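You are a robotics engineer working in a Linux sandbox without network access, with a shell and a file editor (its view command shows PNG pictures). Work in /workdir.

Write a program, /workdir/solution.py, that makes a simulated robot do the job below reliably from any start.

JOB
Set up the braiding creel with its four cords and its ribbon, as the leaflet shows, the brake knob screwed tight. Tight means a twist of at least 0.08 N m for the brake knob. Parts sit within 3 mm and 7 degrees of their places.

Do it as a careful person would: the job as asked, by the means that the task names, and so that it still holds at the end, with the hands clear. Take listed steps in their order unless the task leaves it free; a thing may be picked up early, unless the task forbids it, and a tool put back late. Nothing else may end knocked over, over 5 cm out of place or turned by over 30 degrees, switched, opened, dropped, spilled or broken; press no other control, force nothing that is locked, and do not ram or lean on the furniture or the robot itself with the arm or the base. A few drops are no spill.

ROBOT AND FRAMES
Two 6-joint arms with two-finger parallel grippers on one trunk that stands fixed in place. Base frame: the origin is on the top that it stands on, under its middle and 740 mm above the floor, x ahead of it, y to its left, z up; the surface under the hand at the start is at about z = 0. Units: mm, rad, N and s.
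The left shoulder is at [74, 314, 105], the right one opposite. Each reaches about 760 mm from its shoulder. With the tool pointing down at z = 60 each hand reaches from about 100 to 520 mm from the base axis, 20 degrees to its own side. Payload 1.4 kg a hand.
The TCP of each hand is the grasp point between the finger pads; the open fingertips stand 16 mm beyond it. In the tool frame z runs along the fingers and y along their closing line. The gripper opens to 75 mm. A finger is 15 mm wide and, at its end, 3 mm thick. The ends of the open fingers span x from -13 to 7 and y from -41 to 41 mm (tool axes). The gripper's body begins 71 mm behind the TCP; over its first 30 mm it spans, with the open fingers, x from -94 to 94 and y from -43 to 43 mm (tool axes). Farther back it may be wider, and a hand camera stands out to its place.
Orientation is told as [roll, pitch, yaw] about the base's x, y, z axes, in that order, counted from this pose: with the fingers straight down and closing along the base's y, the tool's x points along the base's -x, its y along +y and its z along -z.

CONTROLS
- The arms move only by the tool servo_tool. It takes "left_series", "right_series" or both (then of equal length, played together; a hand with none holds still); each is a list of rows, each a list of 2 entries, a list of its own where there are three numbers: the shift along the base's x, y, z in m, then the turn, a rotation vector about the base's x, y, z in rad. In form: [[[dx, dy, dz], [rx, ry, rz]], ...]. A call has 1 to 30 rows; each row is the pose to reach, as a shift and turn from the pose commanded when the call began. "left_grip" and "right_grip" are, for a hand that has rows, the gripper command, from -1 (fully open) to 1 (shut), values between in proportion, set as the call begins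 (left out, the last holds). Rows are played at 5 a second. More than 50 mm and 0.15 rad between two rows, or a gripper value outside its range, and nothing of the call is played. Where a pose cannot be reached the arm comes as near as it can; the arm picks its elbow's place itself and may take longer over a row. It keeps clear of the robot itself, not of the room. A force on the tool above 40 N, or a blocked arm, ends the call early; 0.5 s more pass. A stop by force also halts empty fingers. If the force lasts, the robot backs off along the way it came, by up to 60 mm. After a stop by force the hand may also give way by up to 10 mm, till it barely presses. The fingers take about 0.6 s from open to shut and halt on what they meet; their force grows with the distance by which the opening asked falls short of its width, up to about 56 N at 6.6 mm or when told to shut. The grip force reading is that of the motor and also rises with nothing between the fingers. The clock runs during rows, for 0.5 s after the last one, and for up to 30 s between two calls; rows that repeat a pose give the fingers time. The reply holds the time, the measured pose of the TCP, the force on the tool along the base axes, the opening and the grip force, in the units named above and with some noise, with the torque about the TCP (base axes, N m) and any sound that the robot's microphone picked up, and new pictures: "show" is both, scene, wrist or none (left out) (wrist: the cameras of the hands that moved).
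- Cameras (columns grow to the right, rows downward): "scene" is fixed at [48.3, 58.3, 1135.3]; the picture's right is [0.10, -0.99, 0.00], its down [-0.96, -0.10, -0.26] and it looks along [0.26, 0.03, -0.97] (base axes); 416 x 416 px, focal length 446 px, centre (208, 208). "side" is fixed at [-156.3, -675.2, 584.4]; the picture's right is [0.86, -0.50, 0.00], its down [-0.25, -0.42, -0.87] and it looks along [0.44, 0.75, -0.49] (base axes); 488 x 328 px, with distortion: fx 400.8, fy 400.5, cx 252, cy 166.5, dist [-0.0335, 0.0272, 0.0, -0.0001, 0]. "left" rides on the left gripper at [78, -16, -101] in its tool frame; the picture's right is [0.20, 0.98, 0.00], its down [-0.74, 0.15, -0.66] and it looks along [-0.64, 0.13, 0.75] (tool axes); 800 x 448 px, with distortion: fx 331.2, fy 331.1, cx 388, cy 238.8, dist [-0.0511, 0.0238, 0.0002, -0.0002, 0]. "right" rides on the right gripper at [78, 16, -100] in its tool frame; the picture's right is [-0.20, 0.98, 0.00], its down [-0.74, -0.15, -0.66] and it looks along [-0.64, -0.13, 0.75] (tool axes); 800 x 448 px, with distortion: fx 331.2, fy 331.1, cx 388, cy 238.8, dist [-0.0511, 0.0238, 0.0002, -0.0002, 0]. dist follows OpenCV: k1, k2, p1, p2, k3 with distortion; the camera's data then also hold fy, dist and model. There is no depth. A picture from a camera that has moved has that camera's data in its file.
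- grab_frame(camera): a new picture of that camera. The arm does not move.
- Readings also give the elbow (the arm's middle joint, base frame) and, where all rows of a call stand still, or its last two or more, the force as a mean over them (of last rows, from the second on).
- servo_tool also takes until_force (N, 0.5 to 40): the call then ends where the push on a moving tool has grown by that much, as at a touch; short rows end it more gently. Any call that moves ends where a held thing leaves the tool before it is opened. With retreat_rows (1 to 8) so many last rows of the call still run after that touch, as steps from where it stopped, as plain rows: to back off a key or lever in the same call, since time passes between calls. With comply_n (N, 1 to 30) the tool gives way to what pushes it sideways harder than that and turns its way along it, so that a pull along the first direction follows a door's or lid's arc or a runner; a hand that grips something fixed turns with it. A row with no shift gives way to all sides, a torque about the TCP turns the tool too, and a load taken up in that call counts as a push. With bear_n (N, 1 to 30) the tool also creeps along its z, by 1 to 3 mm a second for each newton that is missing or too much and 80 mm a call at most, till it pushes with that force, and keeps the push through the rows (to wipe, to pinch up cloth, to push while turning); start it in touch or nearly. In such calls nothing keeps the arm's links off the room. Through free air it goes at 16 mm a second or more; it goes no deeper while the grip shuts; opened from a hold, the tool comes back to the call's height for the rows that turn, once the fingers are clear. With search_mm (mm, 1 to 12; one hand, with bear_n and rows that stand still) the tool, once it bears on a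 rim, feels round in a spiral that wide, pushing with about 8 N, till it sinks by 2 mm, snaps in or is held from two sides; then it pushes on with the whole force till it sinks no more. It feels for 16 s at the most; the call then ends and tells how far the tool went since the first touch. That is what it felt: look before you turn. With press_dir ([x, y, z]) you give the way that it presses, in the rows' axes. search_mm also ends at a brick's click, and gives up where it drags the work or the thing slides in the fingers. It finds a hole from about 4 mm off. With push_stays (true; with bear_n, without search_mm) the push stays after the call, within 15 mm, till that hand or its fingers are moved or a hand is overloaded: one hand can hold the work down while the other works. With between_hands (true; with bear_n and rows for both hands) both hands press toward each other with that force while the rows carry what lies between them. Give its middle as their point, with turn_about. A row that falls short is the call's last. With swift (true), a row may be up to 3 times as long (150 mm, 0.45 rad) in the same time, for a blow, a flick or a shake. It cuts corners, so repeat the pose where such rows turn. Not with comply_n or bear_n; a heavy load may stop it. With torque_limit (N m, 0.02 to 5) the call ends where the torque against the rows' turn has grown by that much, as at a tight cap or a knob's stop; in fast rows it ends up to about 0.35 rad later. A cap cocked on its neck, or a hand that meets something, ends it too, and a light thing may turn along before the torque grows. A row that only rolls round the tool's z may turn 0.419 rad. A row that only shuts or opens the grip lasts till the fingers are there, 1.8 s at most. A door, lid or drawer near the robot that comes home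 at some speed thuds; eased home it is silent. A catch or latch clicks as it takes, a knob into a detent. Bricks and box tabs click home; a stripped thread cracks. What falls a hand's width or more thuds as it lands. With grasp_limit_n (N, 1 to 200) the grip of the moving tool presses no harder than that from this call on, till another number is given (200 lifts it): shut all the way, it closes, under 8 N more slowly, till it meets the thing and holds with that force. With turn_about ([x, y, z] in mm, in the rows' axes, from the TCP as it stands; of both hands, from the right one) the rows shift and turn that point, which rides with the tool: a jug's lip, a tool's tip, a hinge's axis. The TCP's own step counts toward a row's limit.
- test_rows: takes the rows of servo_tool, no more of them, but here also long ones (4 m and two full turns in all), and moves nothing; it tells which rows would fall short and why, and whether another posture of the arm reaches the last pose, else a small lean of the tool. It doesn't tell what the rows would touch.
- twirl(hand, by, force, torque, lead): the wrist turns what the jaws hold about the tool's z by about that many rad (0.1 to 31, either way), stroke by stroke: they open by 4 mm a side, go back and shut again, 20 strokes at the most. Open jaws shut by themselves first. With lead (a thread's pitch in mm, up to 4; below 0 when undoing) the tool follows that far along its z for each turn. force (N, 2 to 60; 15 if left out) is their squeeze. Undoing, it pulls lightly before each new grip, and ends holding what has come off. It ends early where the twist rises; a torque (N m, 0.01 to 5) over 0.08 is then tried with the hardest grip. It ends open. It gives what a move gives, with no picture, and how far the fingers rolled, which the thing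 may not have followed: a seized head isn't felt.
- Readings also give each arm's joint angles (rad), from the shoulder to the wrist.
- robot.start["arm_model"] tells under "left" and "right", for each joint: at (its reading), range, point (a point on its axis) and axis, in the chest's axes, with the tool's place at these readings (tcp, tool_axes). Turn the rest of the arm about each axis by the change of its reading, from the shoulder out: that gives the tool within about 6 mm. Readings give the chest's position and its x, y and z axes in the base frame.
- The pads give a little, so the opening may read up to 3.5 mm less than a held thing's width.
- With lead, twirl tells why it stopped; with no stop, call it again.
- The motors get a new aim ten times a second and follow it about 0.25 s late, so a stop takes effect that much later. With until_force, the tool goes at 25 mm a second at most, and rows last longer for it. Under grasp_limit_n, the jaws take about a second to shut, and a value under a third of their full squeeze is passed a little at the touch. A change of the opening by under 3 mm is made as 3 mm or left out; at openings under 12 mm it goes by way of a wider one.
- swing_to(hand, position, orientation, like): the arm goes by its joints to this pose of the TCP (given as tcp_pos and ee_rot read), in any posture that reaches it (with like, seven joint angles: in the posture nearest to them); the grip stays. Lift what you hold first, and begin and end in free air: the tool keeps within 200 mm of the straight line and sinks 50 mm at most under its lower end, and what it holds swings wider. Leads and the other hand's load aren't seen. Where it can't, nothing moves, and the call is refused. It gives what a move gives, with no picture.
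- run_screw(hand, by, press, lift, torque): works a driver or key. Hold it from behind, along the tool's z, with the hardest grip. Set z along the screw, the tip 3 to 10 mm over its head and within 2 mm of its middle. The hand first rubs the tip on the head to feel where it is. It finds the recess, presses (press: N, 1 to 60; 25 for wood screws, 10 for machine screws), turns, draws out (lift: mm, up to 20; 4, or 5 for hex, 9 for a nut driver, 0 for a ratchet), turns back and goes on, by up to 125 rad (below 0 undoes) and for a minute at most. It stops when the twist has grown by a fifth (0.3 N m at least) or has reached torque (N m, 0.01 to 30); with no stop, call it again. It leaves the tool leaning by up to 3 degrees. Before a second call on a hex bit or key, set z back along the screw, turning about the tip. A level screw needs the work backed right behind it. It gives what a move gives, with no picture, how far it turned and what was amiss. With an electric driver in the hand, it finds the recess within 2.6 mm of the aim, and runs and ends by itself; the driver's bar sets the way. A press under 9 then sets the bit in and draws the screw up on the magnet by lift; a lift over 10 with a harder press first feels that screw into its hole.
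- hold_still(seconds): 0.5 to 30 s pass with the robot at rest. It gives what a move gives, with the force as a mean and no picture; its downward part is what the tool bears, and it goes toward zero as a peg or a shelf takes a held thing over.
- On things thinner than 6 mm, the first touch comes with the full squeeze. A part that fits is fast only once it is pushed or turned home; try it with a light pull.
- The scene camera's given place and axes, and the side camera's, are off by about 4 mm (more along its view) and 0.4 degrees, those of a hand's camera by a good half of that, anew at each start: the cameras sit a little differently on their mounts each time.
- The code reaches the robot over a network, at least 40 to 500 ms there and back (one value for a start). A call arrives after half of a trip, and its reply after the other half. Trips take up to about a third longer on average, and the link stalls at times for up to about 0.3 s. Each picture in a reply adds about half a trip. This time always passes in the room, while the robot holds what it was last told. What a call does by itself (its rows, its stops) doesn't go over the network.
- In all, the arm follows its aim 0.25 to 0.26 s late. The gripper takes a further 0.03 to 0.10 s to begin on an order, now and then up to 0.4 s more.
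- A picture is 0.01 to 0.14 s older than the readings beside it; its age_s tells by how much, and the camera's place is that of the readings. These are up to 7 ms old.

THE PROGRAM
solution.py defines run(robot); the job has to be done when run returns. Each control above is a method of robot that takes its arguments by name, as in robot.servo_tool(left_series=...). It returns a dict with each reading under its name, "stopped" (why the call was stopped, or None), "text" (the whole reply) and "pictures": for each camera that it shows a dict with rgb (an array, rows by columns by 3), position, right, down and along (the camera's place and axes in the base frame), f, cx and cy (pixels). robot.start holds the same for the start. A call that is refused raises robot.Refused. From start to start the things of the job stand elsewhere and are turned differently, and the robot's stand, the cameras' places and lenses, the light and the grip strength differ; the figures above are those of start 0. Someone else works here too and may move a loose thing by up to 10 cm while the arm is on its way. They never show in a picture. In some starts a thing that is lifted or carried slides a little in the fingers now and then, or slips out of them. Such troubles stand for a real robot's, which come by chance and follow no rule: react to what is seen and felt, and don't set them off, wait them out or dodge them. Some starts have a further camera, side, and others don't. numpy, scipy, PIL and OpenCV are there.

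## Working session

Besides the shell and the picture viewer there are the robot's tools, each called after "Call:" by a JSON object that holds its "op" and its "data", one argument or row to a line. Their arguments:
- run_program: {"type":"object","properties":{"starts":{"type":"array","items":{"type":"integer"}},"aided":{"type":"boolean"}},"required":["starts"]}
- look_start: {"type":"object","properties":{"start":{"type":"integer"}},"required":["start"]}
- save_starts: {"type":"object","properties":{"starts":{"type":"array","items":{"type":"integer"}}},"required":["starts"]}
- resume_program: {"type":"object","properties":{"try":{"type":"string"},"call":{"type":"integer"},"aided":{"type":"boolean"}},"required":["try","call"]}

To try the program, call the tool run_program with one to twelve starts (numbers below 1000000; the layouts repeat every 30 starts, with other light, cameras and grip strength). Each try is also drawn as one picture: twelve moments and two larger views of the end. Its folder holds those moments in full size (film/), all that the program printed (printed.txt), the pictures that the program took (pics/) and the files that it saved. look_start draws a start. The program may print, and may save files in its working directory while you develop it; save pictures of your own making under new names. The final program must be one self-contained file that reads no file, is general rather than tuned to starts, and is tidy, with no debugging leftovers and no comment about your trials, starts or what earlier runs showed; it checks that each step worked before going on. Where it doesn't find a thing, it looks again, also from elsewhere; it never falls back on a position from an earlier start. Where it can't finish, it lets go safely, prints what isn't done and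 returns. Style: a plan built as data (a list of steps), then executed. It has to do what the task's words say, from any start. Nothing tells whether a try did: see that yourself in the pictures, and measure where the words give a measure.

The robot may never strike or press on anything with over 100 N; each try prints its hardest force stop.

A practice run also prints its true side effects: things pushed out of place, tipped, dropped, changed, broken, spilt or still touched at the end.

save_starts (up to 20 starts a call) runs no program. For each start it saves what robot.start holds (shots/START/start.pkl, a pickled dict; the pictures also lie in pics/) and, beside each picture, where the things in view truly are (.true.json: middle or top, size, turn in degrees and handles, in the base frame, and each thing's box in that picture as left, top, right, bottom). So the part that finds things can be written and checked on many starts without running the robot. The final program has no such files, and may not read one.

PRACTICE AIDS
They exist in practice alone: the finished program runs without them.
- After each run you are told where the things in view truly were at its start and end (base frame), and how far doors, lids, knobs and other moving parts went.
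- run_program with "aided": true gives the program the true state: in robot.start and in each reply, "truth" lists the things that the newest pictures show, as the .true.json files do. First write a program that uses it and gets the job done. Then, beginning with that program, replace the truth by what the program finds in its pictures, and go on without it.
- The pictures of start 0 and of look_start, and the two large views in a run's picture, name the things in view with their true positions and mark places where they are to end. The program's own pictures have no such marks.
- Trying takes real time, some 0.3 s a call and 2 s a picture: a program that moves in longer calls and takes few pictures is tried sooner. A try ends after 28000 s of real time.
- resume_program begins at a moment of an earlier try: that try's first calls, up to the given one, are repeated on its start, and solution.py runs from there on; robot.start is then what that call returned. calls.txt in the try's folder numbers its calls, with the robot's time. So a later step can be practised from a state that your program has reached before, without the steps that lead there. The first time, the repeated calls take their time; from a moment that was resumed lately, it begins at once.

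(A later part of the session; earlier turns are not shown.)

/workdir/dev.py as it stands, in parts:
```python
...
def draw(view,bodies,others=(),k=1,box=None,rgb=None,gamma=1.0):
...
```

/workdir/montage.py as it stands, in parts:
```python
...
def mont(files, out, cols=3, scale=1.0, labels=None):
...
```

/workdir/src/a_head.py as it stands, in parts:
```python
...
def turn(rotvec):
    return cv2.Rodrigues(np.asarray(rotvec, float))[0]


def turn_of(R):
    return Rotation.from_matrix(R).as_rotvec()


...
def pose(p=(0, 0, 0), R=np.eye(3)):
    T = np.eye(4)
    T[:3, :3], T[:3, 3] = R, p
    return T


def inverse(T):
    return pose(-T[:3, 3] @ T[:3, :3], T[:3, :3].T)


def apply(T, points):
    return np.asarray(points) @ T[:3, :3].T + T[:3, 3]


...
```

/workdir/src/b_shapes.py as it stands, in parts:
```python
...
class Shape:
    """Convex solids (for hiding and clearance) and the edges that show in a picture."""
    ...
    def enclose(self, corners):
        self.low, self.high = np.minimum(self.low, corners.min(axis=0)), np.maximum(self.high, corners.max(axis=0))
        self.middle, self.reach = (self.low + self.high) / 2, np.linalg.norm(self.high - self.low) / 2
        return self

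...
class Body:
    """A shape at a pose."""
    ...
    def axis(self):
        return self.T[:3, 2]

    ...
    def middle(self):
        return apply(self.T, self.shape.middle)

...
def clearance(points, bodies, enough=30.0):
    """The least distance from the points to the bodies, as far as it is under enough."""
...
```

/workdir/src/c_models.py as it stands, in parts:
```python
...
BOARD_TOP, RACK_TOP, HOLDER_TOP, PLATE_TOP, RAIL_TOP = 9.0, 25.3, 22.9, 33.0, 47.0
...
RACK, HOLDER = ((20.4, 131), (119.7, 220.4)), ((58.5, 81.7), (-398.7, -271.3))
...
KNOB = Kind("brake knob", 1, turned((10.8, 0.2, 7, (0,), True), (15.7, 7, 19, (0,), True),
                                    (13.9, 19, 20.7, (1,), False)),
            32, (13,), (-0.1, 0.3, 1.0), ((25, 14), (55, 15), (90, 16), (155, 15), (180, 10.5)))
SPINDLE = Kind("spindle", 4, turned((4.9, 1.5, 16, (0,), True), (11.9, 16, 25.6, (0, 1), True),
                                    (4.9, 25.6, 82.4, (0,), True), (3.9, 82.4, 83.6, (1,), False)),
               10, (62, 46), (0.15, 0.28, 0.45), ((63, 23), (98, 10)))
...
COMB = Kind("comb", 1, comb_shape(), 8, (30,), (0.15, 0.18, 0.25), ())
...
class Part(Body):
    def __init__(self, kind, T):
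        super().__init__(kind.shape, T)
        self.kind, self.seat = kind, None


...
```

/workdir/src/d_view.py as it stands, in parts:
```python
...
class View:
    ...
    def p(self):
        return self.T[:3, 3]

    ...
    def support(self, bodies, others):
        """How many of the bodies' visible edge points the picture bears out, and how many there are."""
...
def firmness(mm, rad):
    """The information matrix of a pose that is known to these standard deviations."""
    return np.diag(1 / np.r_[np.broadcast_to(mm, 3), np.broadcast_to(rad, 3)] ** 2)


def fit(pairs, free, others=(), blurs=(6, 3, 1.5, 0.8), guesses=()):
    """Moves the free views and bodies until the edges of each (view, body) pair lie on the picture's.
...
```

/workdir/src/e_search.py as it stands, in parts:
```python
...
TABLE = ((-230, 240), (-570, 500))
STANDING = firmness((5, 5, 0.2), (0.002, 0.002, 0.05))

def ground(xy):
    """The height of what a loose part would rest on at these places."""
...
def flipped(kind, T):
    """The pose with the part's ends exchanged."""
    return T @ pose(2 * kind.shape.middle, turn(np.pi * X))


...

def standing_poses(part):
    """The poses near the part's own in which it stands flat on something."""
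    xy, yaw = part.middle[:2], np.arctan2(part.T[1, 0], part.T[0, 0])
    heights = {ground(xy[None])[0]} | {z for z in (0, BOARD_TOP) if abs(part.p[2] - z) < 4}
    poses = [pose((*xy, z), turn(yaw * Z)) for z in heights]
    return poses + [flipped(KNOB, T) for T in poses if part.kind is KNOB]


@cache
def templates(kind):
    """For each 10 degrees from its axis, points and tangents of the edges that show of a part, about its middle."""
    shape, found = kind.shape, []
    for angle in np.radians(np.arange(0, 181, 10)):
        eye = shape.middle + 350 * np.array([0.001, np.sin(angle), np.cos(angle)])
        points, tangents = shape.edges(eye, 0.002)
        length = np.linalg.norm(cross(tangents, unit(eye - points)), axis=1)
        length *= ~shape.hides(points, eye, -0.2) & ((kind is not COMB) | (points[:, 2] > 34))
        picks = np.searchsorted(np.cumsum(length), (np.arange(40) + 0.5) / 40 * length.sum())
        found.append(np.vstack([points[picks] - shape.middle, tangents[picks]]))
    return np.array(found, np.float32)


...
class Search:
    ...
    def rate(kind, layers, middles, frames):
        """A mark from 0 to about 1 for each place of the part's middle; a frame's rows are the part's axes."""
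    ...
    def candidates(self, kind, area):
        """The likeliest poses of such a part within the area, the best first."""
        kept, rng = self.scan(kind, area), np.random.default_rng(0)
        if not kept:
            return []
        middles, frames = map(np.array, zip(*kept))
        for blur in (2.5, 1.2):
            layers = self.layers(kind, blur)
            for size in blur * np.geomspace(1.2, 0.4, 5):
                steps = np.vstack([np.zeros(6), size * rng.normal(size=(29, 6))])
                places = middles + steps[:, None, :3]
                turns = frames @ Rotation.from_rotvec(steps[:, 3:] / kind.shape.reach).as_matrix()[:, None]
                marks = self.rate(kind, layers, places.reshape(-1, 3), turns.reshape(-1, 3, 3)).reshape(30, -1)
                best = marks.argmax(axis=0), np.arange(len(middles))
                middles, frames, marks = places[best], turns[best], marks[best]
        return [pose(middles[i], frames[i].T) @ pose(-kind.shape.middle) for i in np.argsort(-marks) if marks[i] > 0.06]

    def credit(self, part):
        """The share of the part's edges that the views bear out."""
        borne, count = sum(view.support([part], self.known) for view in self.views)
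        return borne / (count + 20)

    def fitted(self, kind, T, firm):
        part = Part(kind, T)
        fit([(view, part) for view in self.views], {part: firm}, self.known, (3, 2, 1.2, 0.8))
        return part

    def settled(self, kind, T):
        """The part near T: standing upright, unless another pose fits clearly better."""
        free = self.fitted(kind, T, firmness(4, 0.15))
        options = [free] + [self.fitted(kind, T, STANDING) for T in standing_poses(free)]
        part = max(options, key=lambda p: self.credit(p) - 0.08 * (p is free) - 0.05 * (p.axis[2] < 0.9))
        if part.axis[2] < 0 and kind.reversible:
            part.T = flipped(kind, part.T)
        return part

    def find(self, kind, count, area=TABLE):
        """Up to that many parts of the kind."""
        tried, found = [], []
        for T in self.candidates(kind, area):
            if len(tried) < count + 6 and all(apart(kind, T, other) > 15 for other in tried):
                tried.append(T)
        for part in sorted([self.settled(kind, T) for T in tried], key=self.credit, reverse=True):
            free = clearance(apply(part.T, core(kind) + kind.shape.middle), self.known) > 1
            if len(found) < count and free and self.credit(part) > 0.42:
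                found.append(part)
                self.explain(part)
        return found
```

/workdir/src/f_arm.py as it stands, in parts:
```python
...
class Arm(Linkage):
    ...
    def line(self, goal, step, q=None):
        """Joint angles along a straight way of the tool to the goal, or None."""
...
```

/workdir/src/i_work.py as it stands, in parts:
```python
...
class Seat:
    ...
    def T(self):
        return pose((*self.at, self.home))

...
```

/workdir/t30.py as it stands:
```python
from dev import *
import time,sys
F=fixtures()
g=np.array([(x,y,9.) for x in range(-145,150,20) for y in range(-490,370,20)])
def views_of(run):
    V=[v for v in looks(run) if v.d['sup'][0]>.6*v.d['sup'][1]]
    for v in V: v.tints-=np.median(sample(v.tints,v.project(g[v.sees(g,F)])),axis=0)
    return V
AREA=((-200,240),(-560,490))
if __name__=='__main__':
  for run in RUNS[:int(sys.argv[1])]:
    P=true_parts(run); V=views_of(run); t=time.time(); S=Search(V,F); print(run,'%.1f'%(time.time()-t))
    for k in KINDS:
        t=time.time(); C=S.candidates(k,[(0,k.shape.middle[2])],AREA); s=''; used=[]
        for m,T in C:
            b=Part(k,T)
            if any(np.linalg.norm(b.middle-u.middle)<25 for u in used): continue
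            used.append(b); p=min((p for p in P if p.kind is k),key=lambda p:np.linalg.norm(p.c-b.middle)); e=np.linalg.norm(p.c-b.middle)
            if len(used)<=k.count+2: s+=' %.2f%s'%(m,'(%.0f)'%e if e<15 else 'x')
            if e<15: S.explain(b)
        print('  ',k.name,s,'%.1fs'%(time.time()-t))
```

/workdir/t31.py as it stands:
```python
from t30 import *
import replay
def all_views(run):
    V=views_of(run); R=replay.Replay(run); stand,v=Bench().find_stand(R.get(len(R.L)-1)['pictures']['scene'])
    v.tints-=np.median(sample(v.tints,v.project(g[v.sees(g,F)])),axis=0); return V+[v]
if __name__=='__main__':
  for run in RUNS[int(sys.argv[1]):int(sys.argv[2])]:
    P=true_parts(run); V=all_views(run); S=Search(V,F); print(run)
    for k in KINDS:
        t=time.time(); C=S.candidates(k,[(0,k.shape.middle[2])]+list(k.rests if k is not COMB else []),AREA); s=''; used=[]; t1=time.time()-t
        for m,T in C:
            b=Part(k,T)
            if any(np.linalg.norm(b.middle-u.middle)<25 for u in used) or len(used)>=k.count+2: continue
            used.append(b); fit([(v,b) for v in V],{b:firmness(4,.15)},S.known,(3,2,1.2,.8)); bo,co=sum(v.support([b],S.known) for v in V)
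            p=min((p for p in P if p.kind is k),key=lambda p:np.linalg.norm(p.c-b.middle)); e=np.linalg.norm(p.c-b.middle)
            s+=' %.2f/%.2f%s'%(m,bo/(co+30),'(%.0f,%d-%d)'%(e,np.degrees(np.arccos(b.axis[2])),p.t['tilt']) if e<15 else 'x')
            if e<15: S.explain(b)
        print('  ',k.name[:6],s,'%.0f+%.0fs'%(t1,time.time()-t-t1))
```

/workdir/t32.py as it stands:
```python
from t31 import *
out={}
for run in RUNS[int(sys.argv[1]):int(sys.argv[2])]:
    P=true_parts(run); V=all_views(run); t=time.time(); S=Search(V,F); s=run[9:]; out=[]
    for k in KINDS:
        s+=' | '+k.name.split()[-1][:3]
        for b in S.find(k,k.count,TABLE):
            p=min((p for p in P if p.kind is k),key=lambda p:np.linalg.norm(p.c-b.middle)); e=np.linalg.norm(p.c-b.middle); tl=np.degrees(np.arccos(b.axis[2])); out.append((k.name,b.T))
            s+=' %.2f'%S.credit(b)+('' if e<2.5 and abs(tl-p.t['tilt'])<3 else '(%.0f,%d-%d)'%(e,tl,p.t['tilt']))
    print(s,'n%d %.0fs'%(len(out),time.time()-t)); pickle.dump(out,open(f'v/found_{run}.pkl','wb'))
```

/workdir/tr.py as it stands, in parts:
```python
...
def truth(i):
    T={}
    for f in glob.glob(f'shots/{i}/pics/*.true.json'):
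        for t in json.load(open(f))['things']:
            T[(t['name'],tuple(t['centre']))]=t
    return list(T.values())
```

View /workdir/v/a.png

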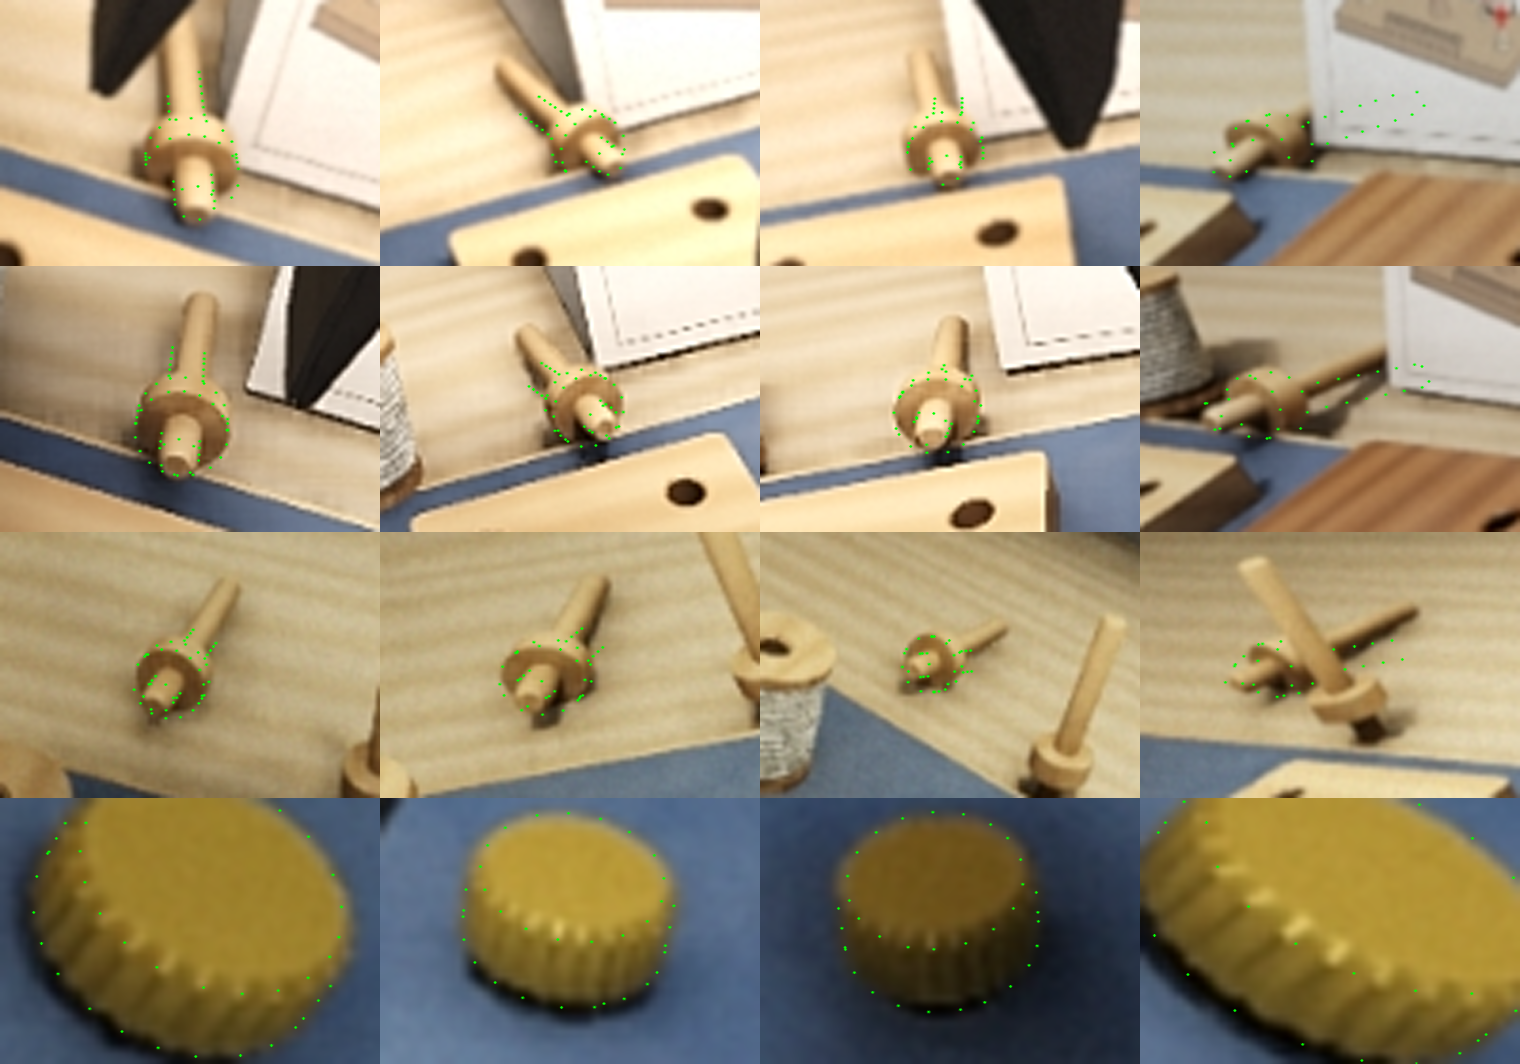

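```bash
cd /workdir; python - <<'E'
s=open('src/e_search.py').read()
a=s.index("def standing_poses"); b=s.index("@cache\ndef templates")
s=s[:a]+'''def lying(kind, xy, azimuth):
    """The pose of a round part on its side, its thickest place over xy."""
    way, radius = np.array([np.cos(azimuth), np.sin(azimuth)]), kind.shape.high[0]
    under, under_tip = ground(np.array([xy, xy + 57 * way]))
    thickest, slope = (25, (under + radius - under_tip - 4.9) / 57.5) if kind is SPINDLE else (kind.shape.middle[2], 0)
    return pose((*xy, under + radius), turn(azimuth * Z) @ turn((np.pi / 2 + slope) * Y)) @ pose(-thickest * Z)


def resting_poses(part):
    """The poses near the part's own in which it stands or lies flat on something."""
    kind, xy = part.kind, part.middle[:2]
    if abs(part.axis[2]) < 0.6 and kind is not COMB:
        xy = apply(part.T, 25 * Z)[:2] if kind is SPINDLE else xy
        poses = [lying(kind, xy, np.arctan2(part.axis[1], part.axis[0]))]
        if kind is SPINDLE:
            return poses
    else:
        poses = []
    heights = {ground(xy[None])[0]} | {z for z in (0, BOARD_TOP) if abs(part.p[2] - z) < 4}
    poses += [pose((*xy, z), turn(np.arctan2(part.T[1, 0], part.T[0, 0]) * Z)) for z in heights]
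    return poses + [flipped(KNOB, T) for T in poses if kind is KNOB]


'''+s[b:]
a=s.index("    def settled("); b=s.index("    def find(")
s=s[:a]+'''    def sunk(self, part):
        """How far the part would reach into the table or into something known."""
        points = apply(part.T, part.shape.creases[::3, :3])
        return -min(clearance(points, self.known[1:], 0), (points[:, 2] - ground(points[:, :2]).clip(0, BOARD_TOP)).min())

    def settled(self, kind, T):
        """The part near T: resting flat, unless another pose fits clearly better."""
        free = self.fitted(kind, T, firmness(4, 0.15))
        options = [free] + [self.fitted(kind, T, RESTING) for T in resting_poses(free)]
        doubts = [0.08 + 0.15 * (free.axis[2] > 0.975) + 0.03 * max(self.sunk(free) - 3, 0)] + [0] * len(options)
        part = options[np.argmax([self.credit(p) - d - 0.05 * (p.axis[2] < 0.9) for p, d in zip(options, doubts)])]
        part.flat = part is not free
        if part.axis[2] < -0.1 and kind.reversible:
            part.T = flipped(kind, part.T)
        return part

'''+s[b:]
s=s.replace("STANDING","RESTING")
s=s.replace("        tried, found = [], []\n","        tried, found = [pose((*np.mean(HOLDER, axis=1), BOARD_TOP), turn(np.pi / 2 * Z))] * (kind is COMB), []\n")
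s=s.replace('''        borne, count = sum(view.support([part], self.known) for view in self.views)
        return borne / (count + 20)
''','''        borne, count = sum(view.support([part], self.known) for view in self.views)
        return borne / (count + 20)
''')
s=s.replace('''                marks = self.rate(kind, layers, places.reshape(-1, 3), turns.reshape(-1, 3, 3)).reshape(30, -1)
''','''                marks = self.rate(kind, layers, places.reshape(-1, 3), turns.reshape(-1, 3, 3)).reshape(30, -1)
                marks -= places[..., 2] < np.abs(turns[..., 2, 2]) * kind.shape.middle[2]
''')
open('src/e_search.py','w').write(s)
s=open('src/c_models.py').read()
s=s.replace("self.kind, self.seat = kind, None","self.kind, self.seat, self.flat = kind, None, True")
open('src/c_models.py','w').write(s)
E
sed -i "s/%S.credit(b)+/%S.credit(b)+'f'*(not b.flat)+/" t32.py
export OMP_NUM_THREADS=1; (python t32.py 0 5 > v/o1.txt 2>&1 & python t32.py 5 10 > v/o2.txt 2>&1; wait); cat v/o1.txt v/o2.txt
```

```text
37 | com 0.68 | bob 0.88 | kno 0.70 | dis 0.84 | bob 0.79 0.77 0.79 0.66 | spi 0.80 0.77 0.75 0.73 n12 25s
39 | com 0.70 | bob 0.91 | kno 0.72 | dis 0.67 | bob 0.84 0.82 0.81 0.66 | spi 0.79 0.78 0.77 0.45(164,105-61) n12 27s
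43 | com 0.60 | bob 0.75 | kno 0.64 | dis 0.62(4,0-0) | bob 0.77 0.76 0.76 0.49f | spi 0.76 0.67 0.65 0.56(2,105-100) n12 23s
44 | com 0.77 | bob 0.88 | kno 0.78 | dis 0.85 | bob 0.81 0.75 0.73 0.67 | spi 0.79 0.73 0.68 0.61 n12 23s
45 | com 0.64 | bob 0.77 | kno 0.65 | dis 0.59(4,0-0) | bob 0.74 0.72 0.67 0.64(3,0-0) | spi 0.64f(3,61-62) 0.62 0.62 0.58 n12 26s
47 | com 0.69 | bob 0.91 | kno 0.66f | dis 0.83 | bob 0.84 0.83 0.82 0.76 | spi 0.80 0.76 0.68 0.66 n12 25s
50 | com 0.66 | bob 0.91 | kno 0.70 | dis 0.82 | bob 0.80 0.80 0.76 0.74 | spi 0.77 0.74 0.68 0.47 n12 26s
52 | com 0.64 | bob 0.83 | kno 0.65 | dis 0.69 | bob 0.73 0.70 0.63 | spi 0.74 0.71 0.65 n10 24s
54 | com 0.70 | bob 0.90 | kno 0.78 | dis 0.81 | bob 0.80 0.80 0.79 0.62f | spi 0.83 0.73 0.68 0.54f(44,64-104) n12 24s
63 | com 0.65 | bob 0.89 | kno 0.71 | dis 0.86 | bob 0.81 0.82 0.77 0.71 | spi 0.74 0.74 0.66 0.52 n12 25s
```

```bash
cd /workdir; cat > t34.py <<'E'
from t31 import *
for i in range(30):
    T=truth(i); b=[t for t in T if t['name']=='creel base'][0]; l=[t for t in T if t['name']=='leaflet']
    if l: l=l[0]; print(i,apply(inverse(pose([*b['centre'][:2],0],turn(np.radians(b['yaw'])*Z))),l['centre']).round(),l['yaw']-b['yaw'],end='; ')
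print(l)
def sheet(w,h,lean,d):
    s=Shape(); top=np.array([h*np.sin(lean),0,h*np.cos(lean)]); a,b=np.array([0,w,d]),np.array([0,-w,d]); return s.line(a,a+top,b+top,b,a).enclose(np.array([a,b+top]))
ims=[]
for run in ('023_start50','023_start37'):
    V=all_views(run); best=[]
    for w in (200,205,210,215):
      for lean in (.4,.5,.6):
        B=Body(sheet(w,297,lean,2),pose((183,-60,0))); fit([(v,B) for v in V],{B:firmness((15,15,3),(.002,.1,.03))},F,(12,8,5,3,2,1)); bo,co=sum(v.support([B],F) for v in V); best.append((bo/co,w,lean+turn_of(B.T[:3,:3])[1],B))
    s,w,lean,B=max(best,key=lambda b:b[0]); print(s,w,lean,B.p,turn_of(B.T[:3,:3]))
    ims+=[draw(V[i],[B],F,.8,None,V[i].raw)[::-1,::-1] for i in (5,10)]
mont(ims,'v/a.png',2)
E
python t34.py
```

```text
1 [282. -75. 133.] -87.0; 2 [282. -73. 133.] -91.0; 3 [300. -70. 133.] -92.0; 4 [281. -39. 133.] -92.0; 5 [288. -60. 133.] -90.0; 6 [284. -81. 133.] -92.0; 7 [275. -60. 133.] -90.0; 8 [279. -45. 133.] -91.0; 9 [280. -52. 133.] -90.0; 10 [280. -95. 133.] -88.0; 11 [ 284. -167.  133.] -91.0; 13 [274. -52. 133.] -90.0; 14 [ 287. -101.  133.] -90.0; 18 [275. -60. 133.] -90.0; 19 [ 285. -101.  133.] -91.0; 20 [275. -60. 133.] -90.0; 21 [283. -72. 133.] -88.0; 24 [285. -74. 133.] -92.0; 26 [280. -60. 133.] -89.0; 27 [293. -60. 133.] -90.0; 28 [281. -80. 133.] -92.0; []
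0.8748936872544514 210 0.5285157458678231 [178.871 -59.648   2.861] [0.    0.129 0.003]
0.8647195041822033 210 0.527416080384449 [179.016 -59.869   3.002] [ 0.001 -0.073  0.003]
```

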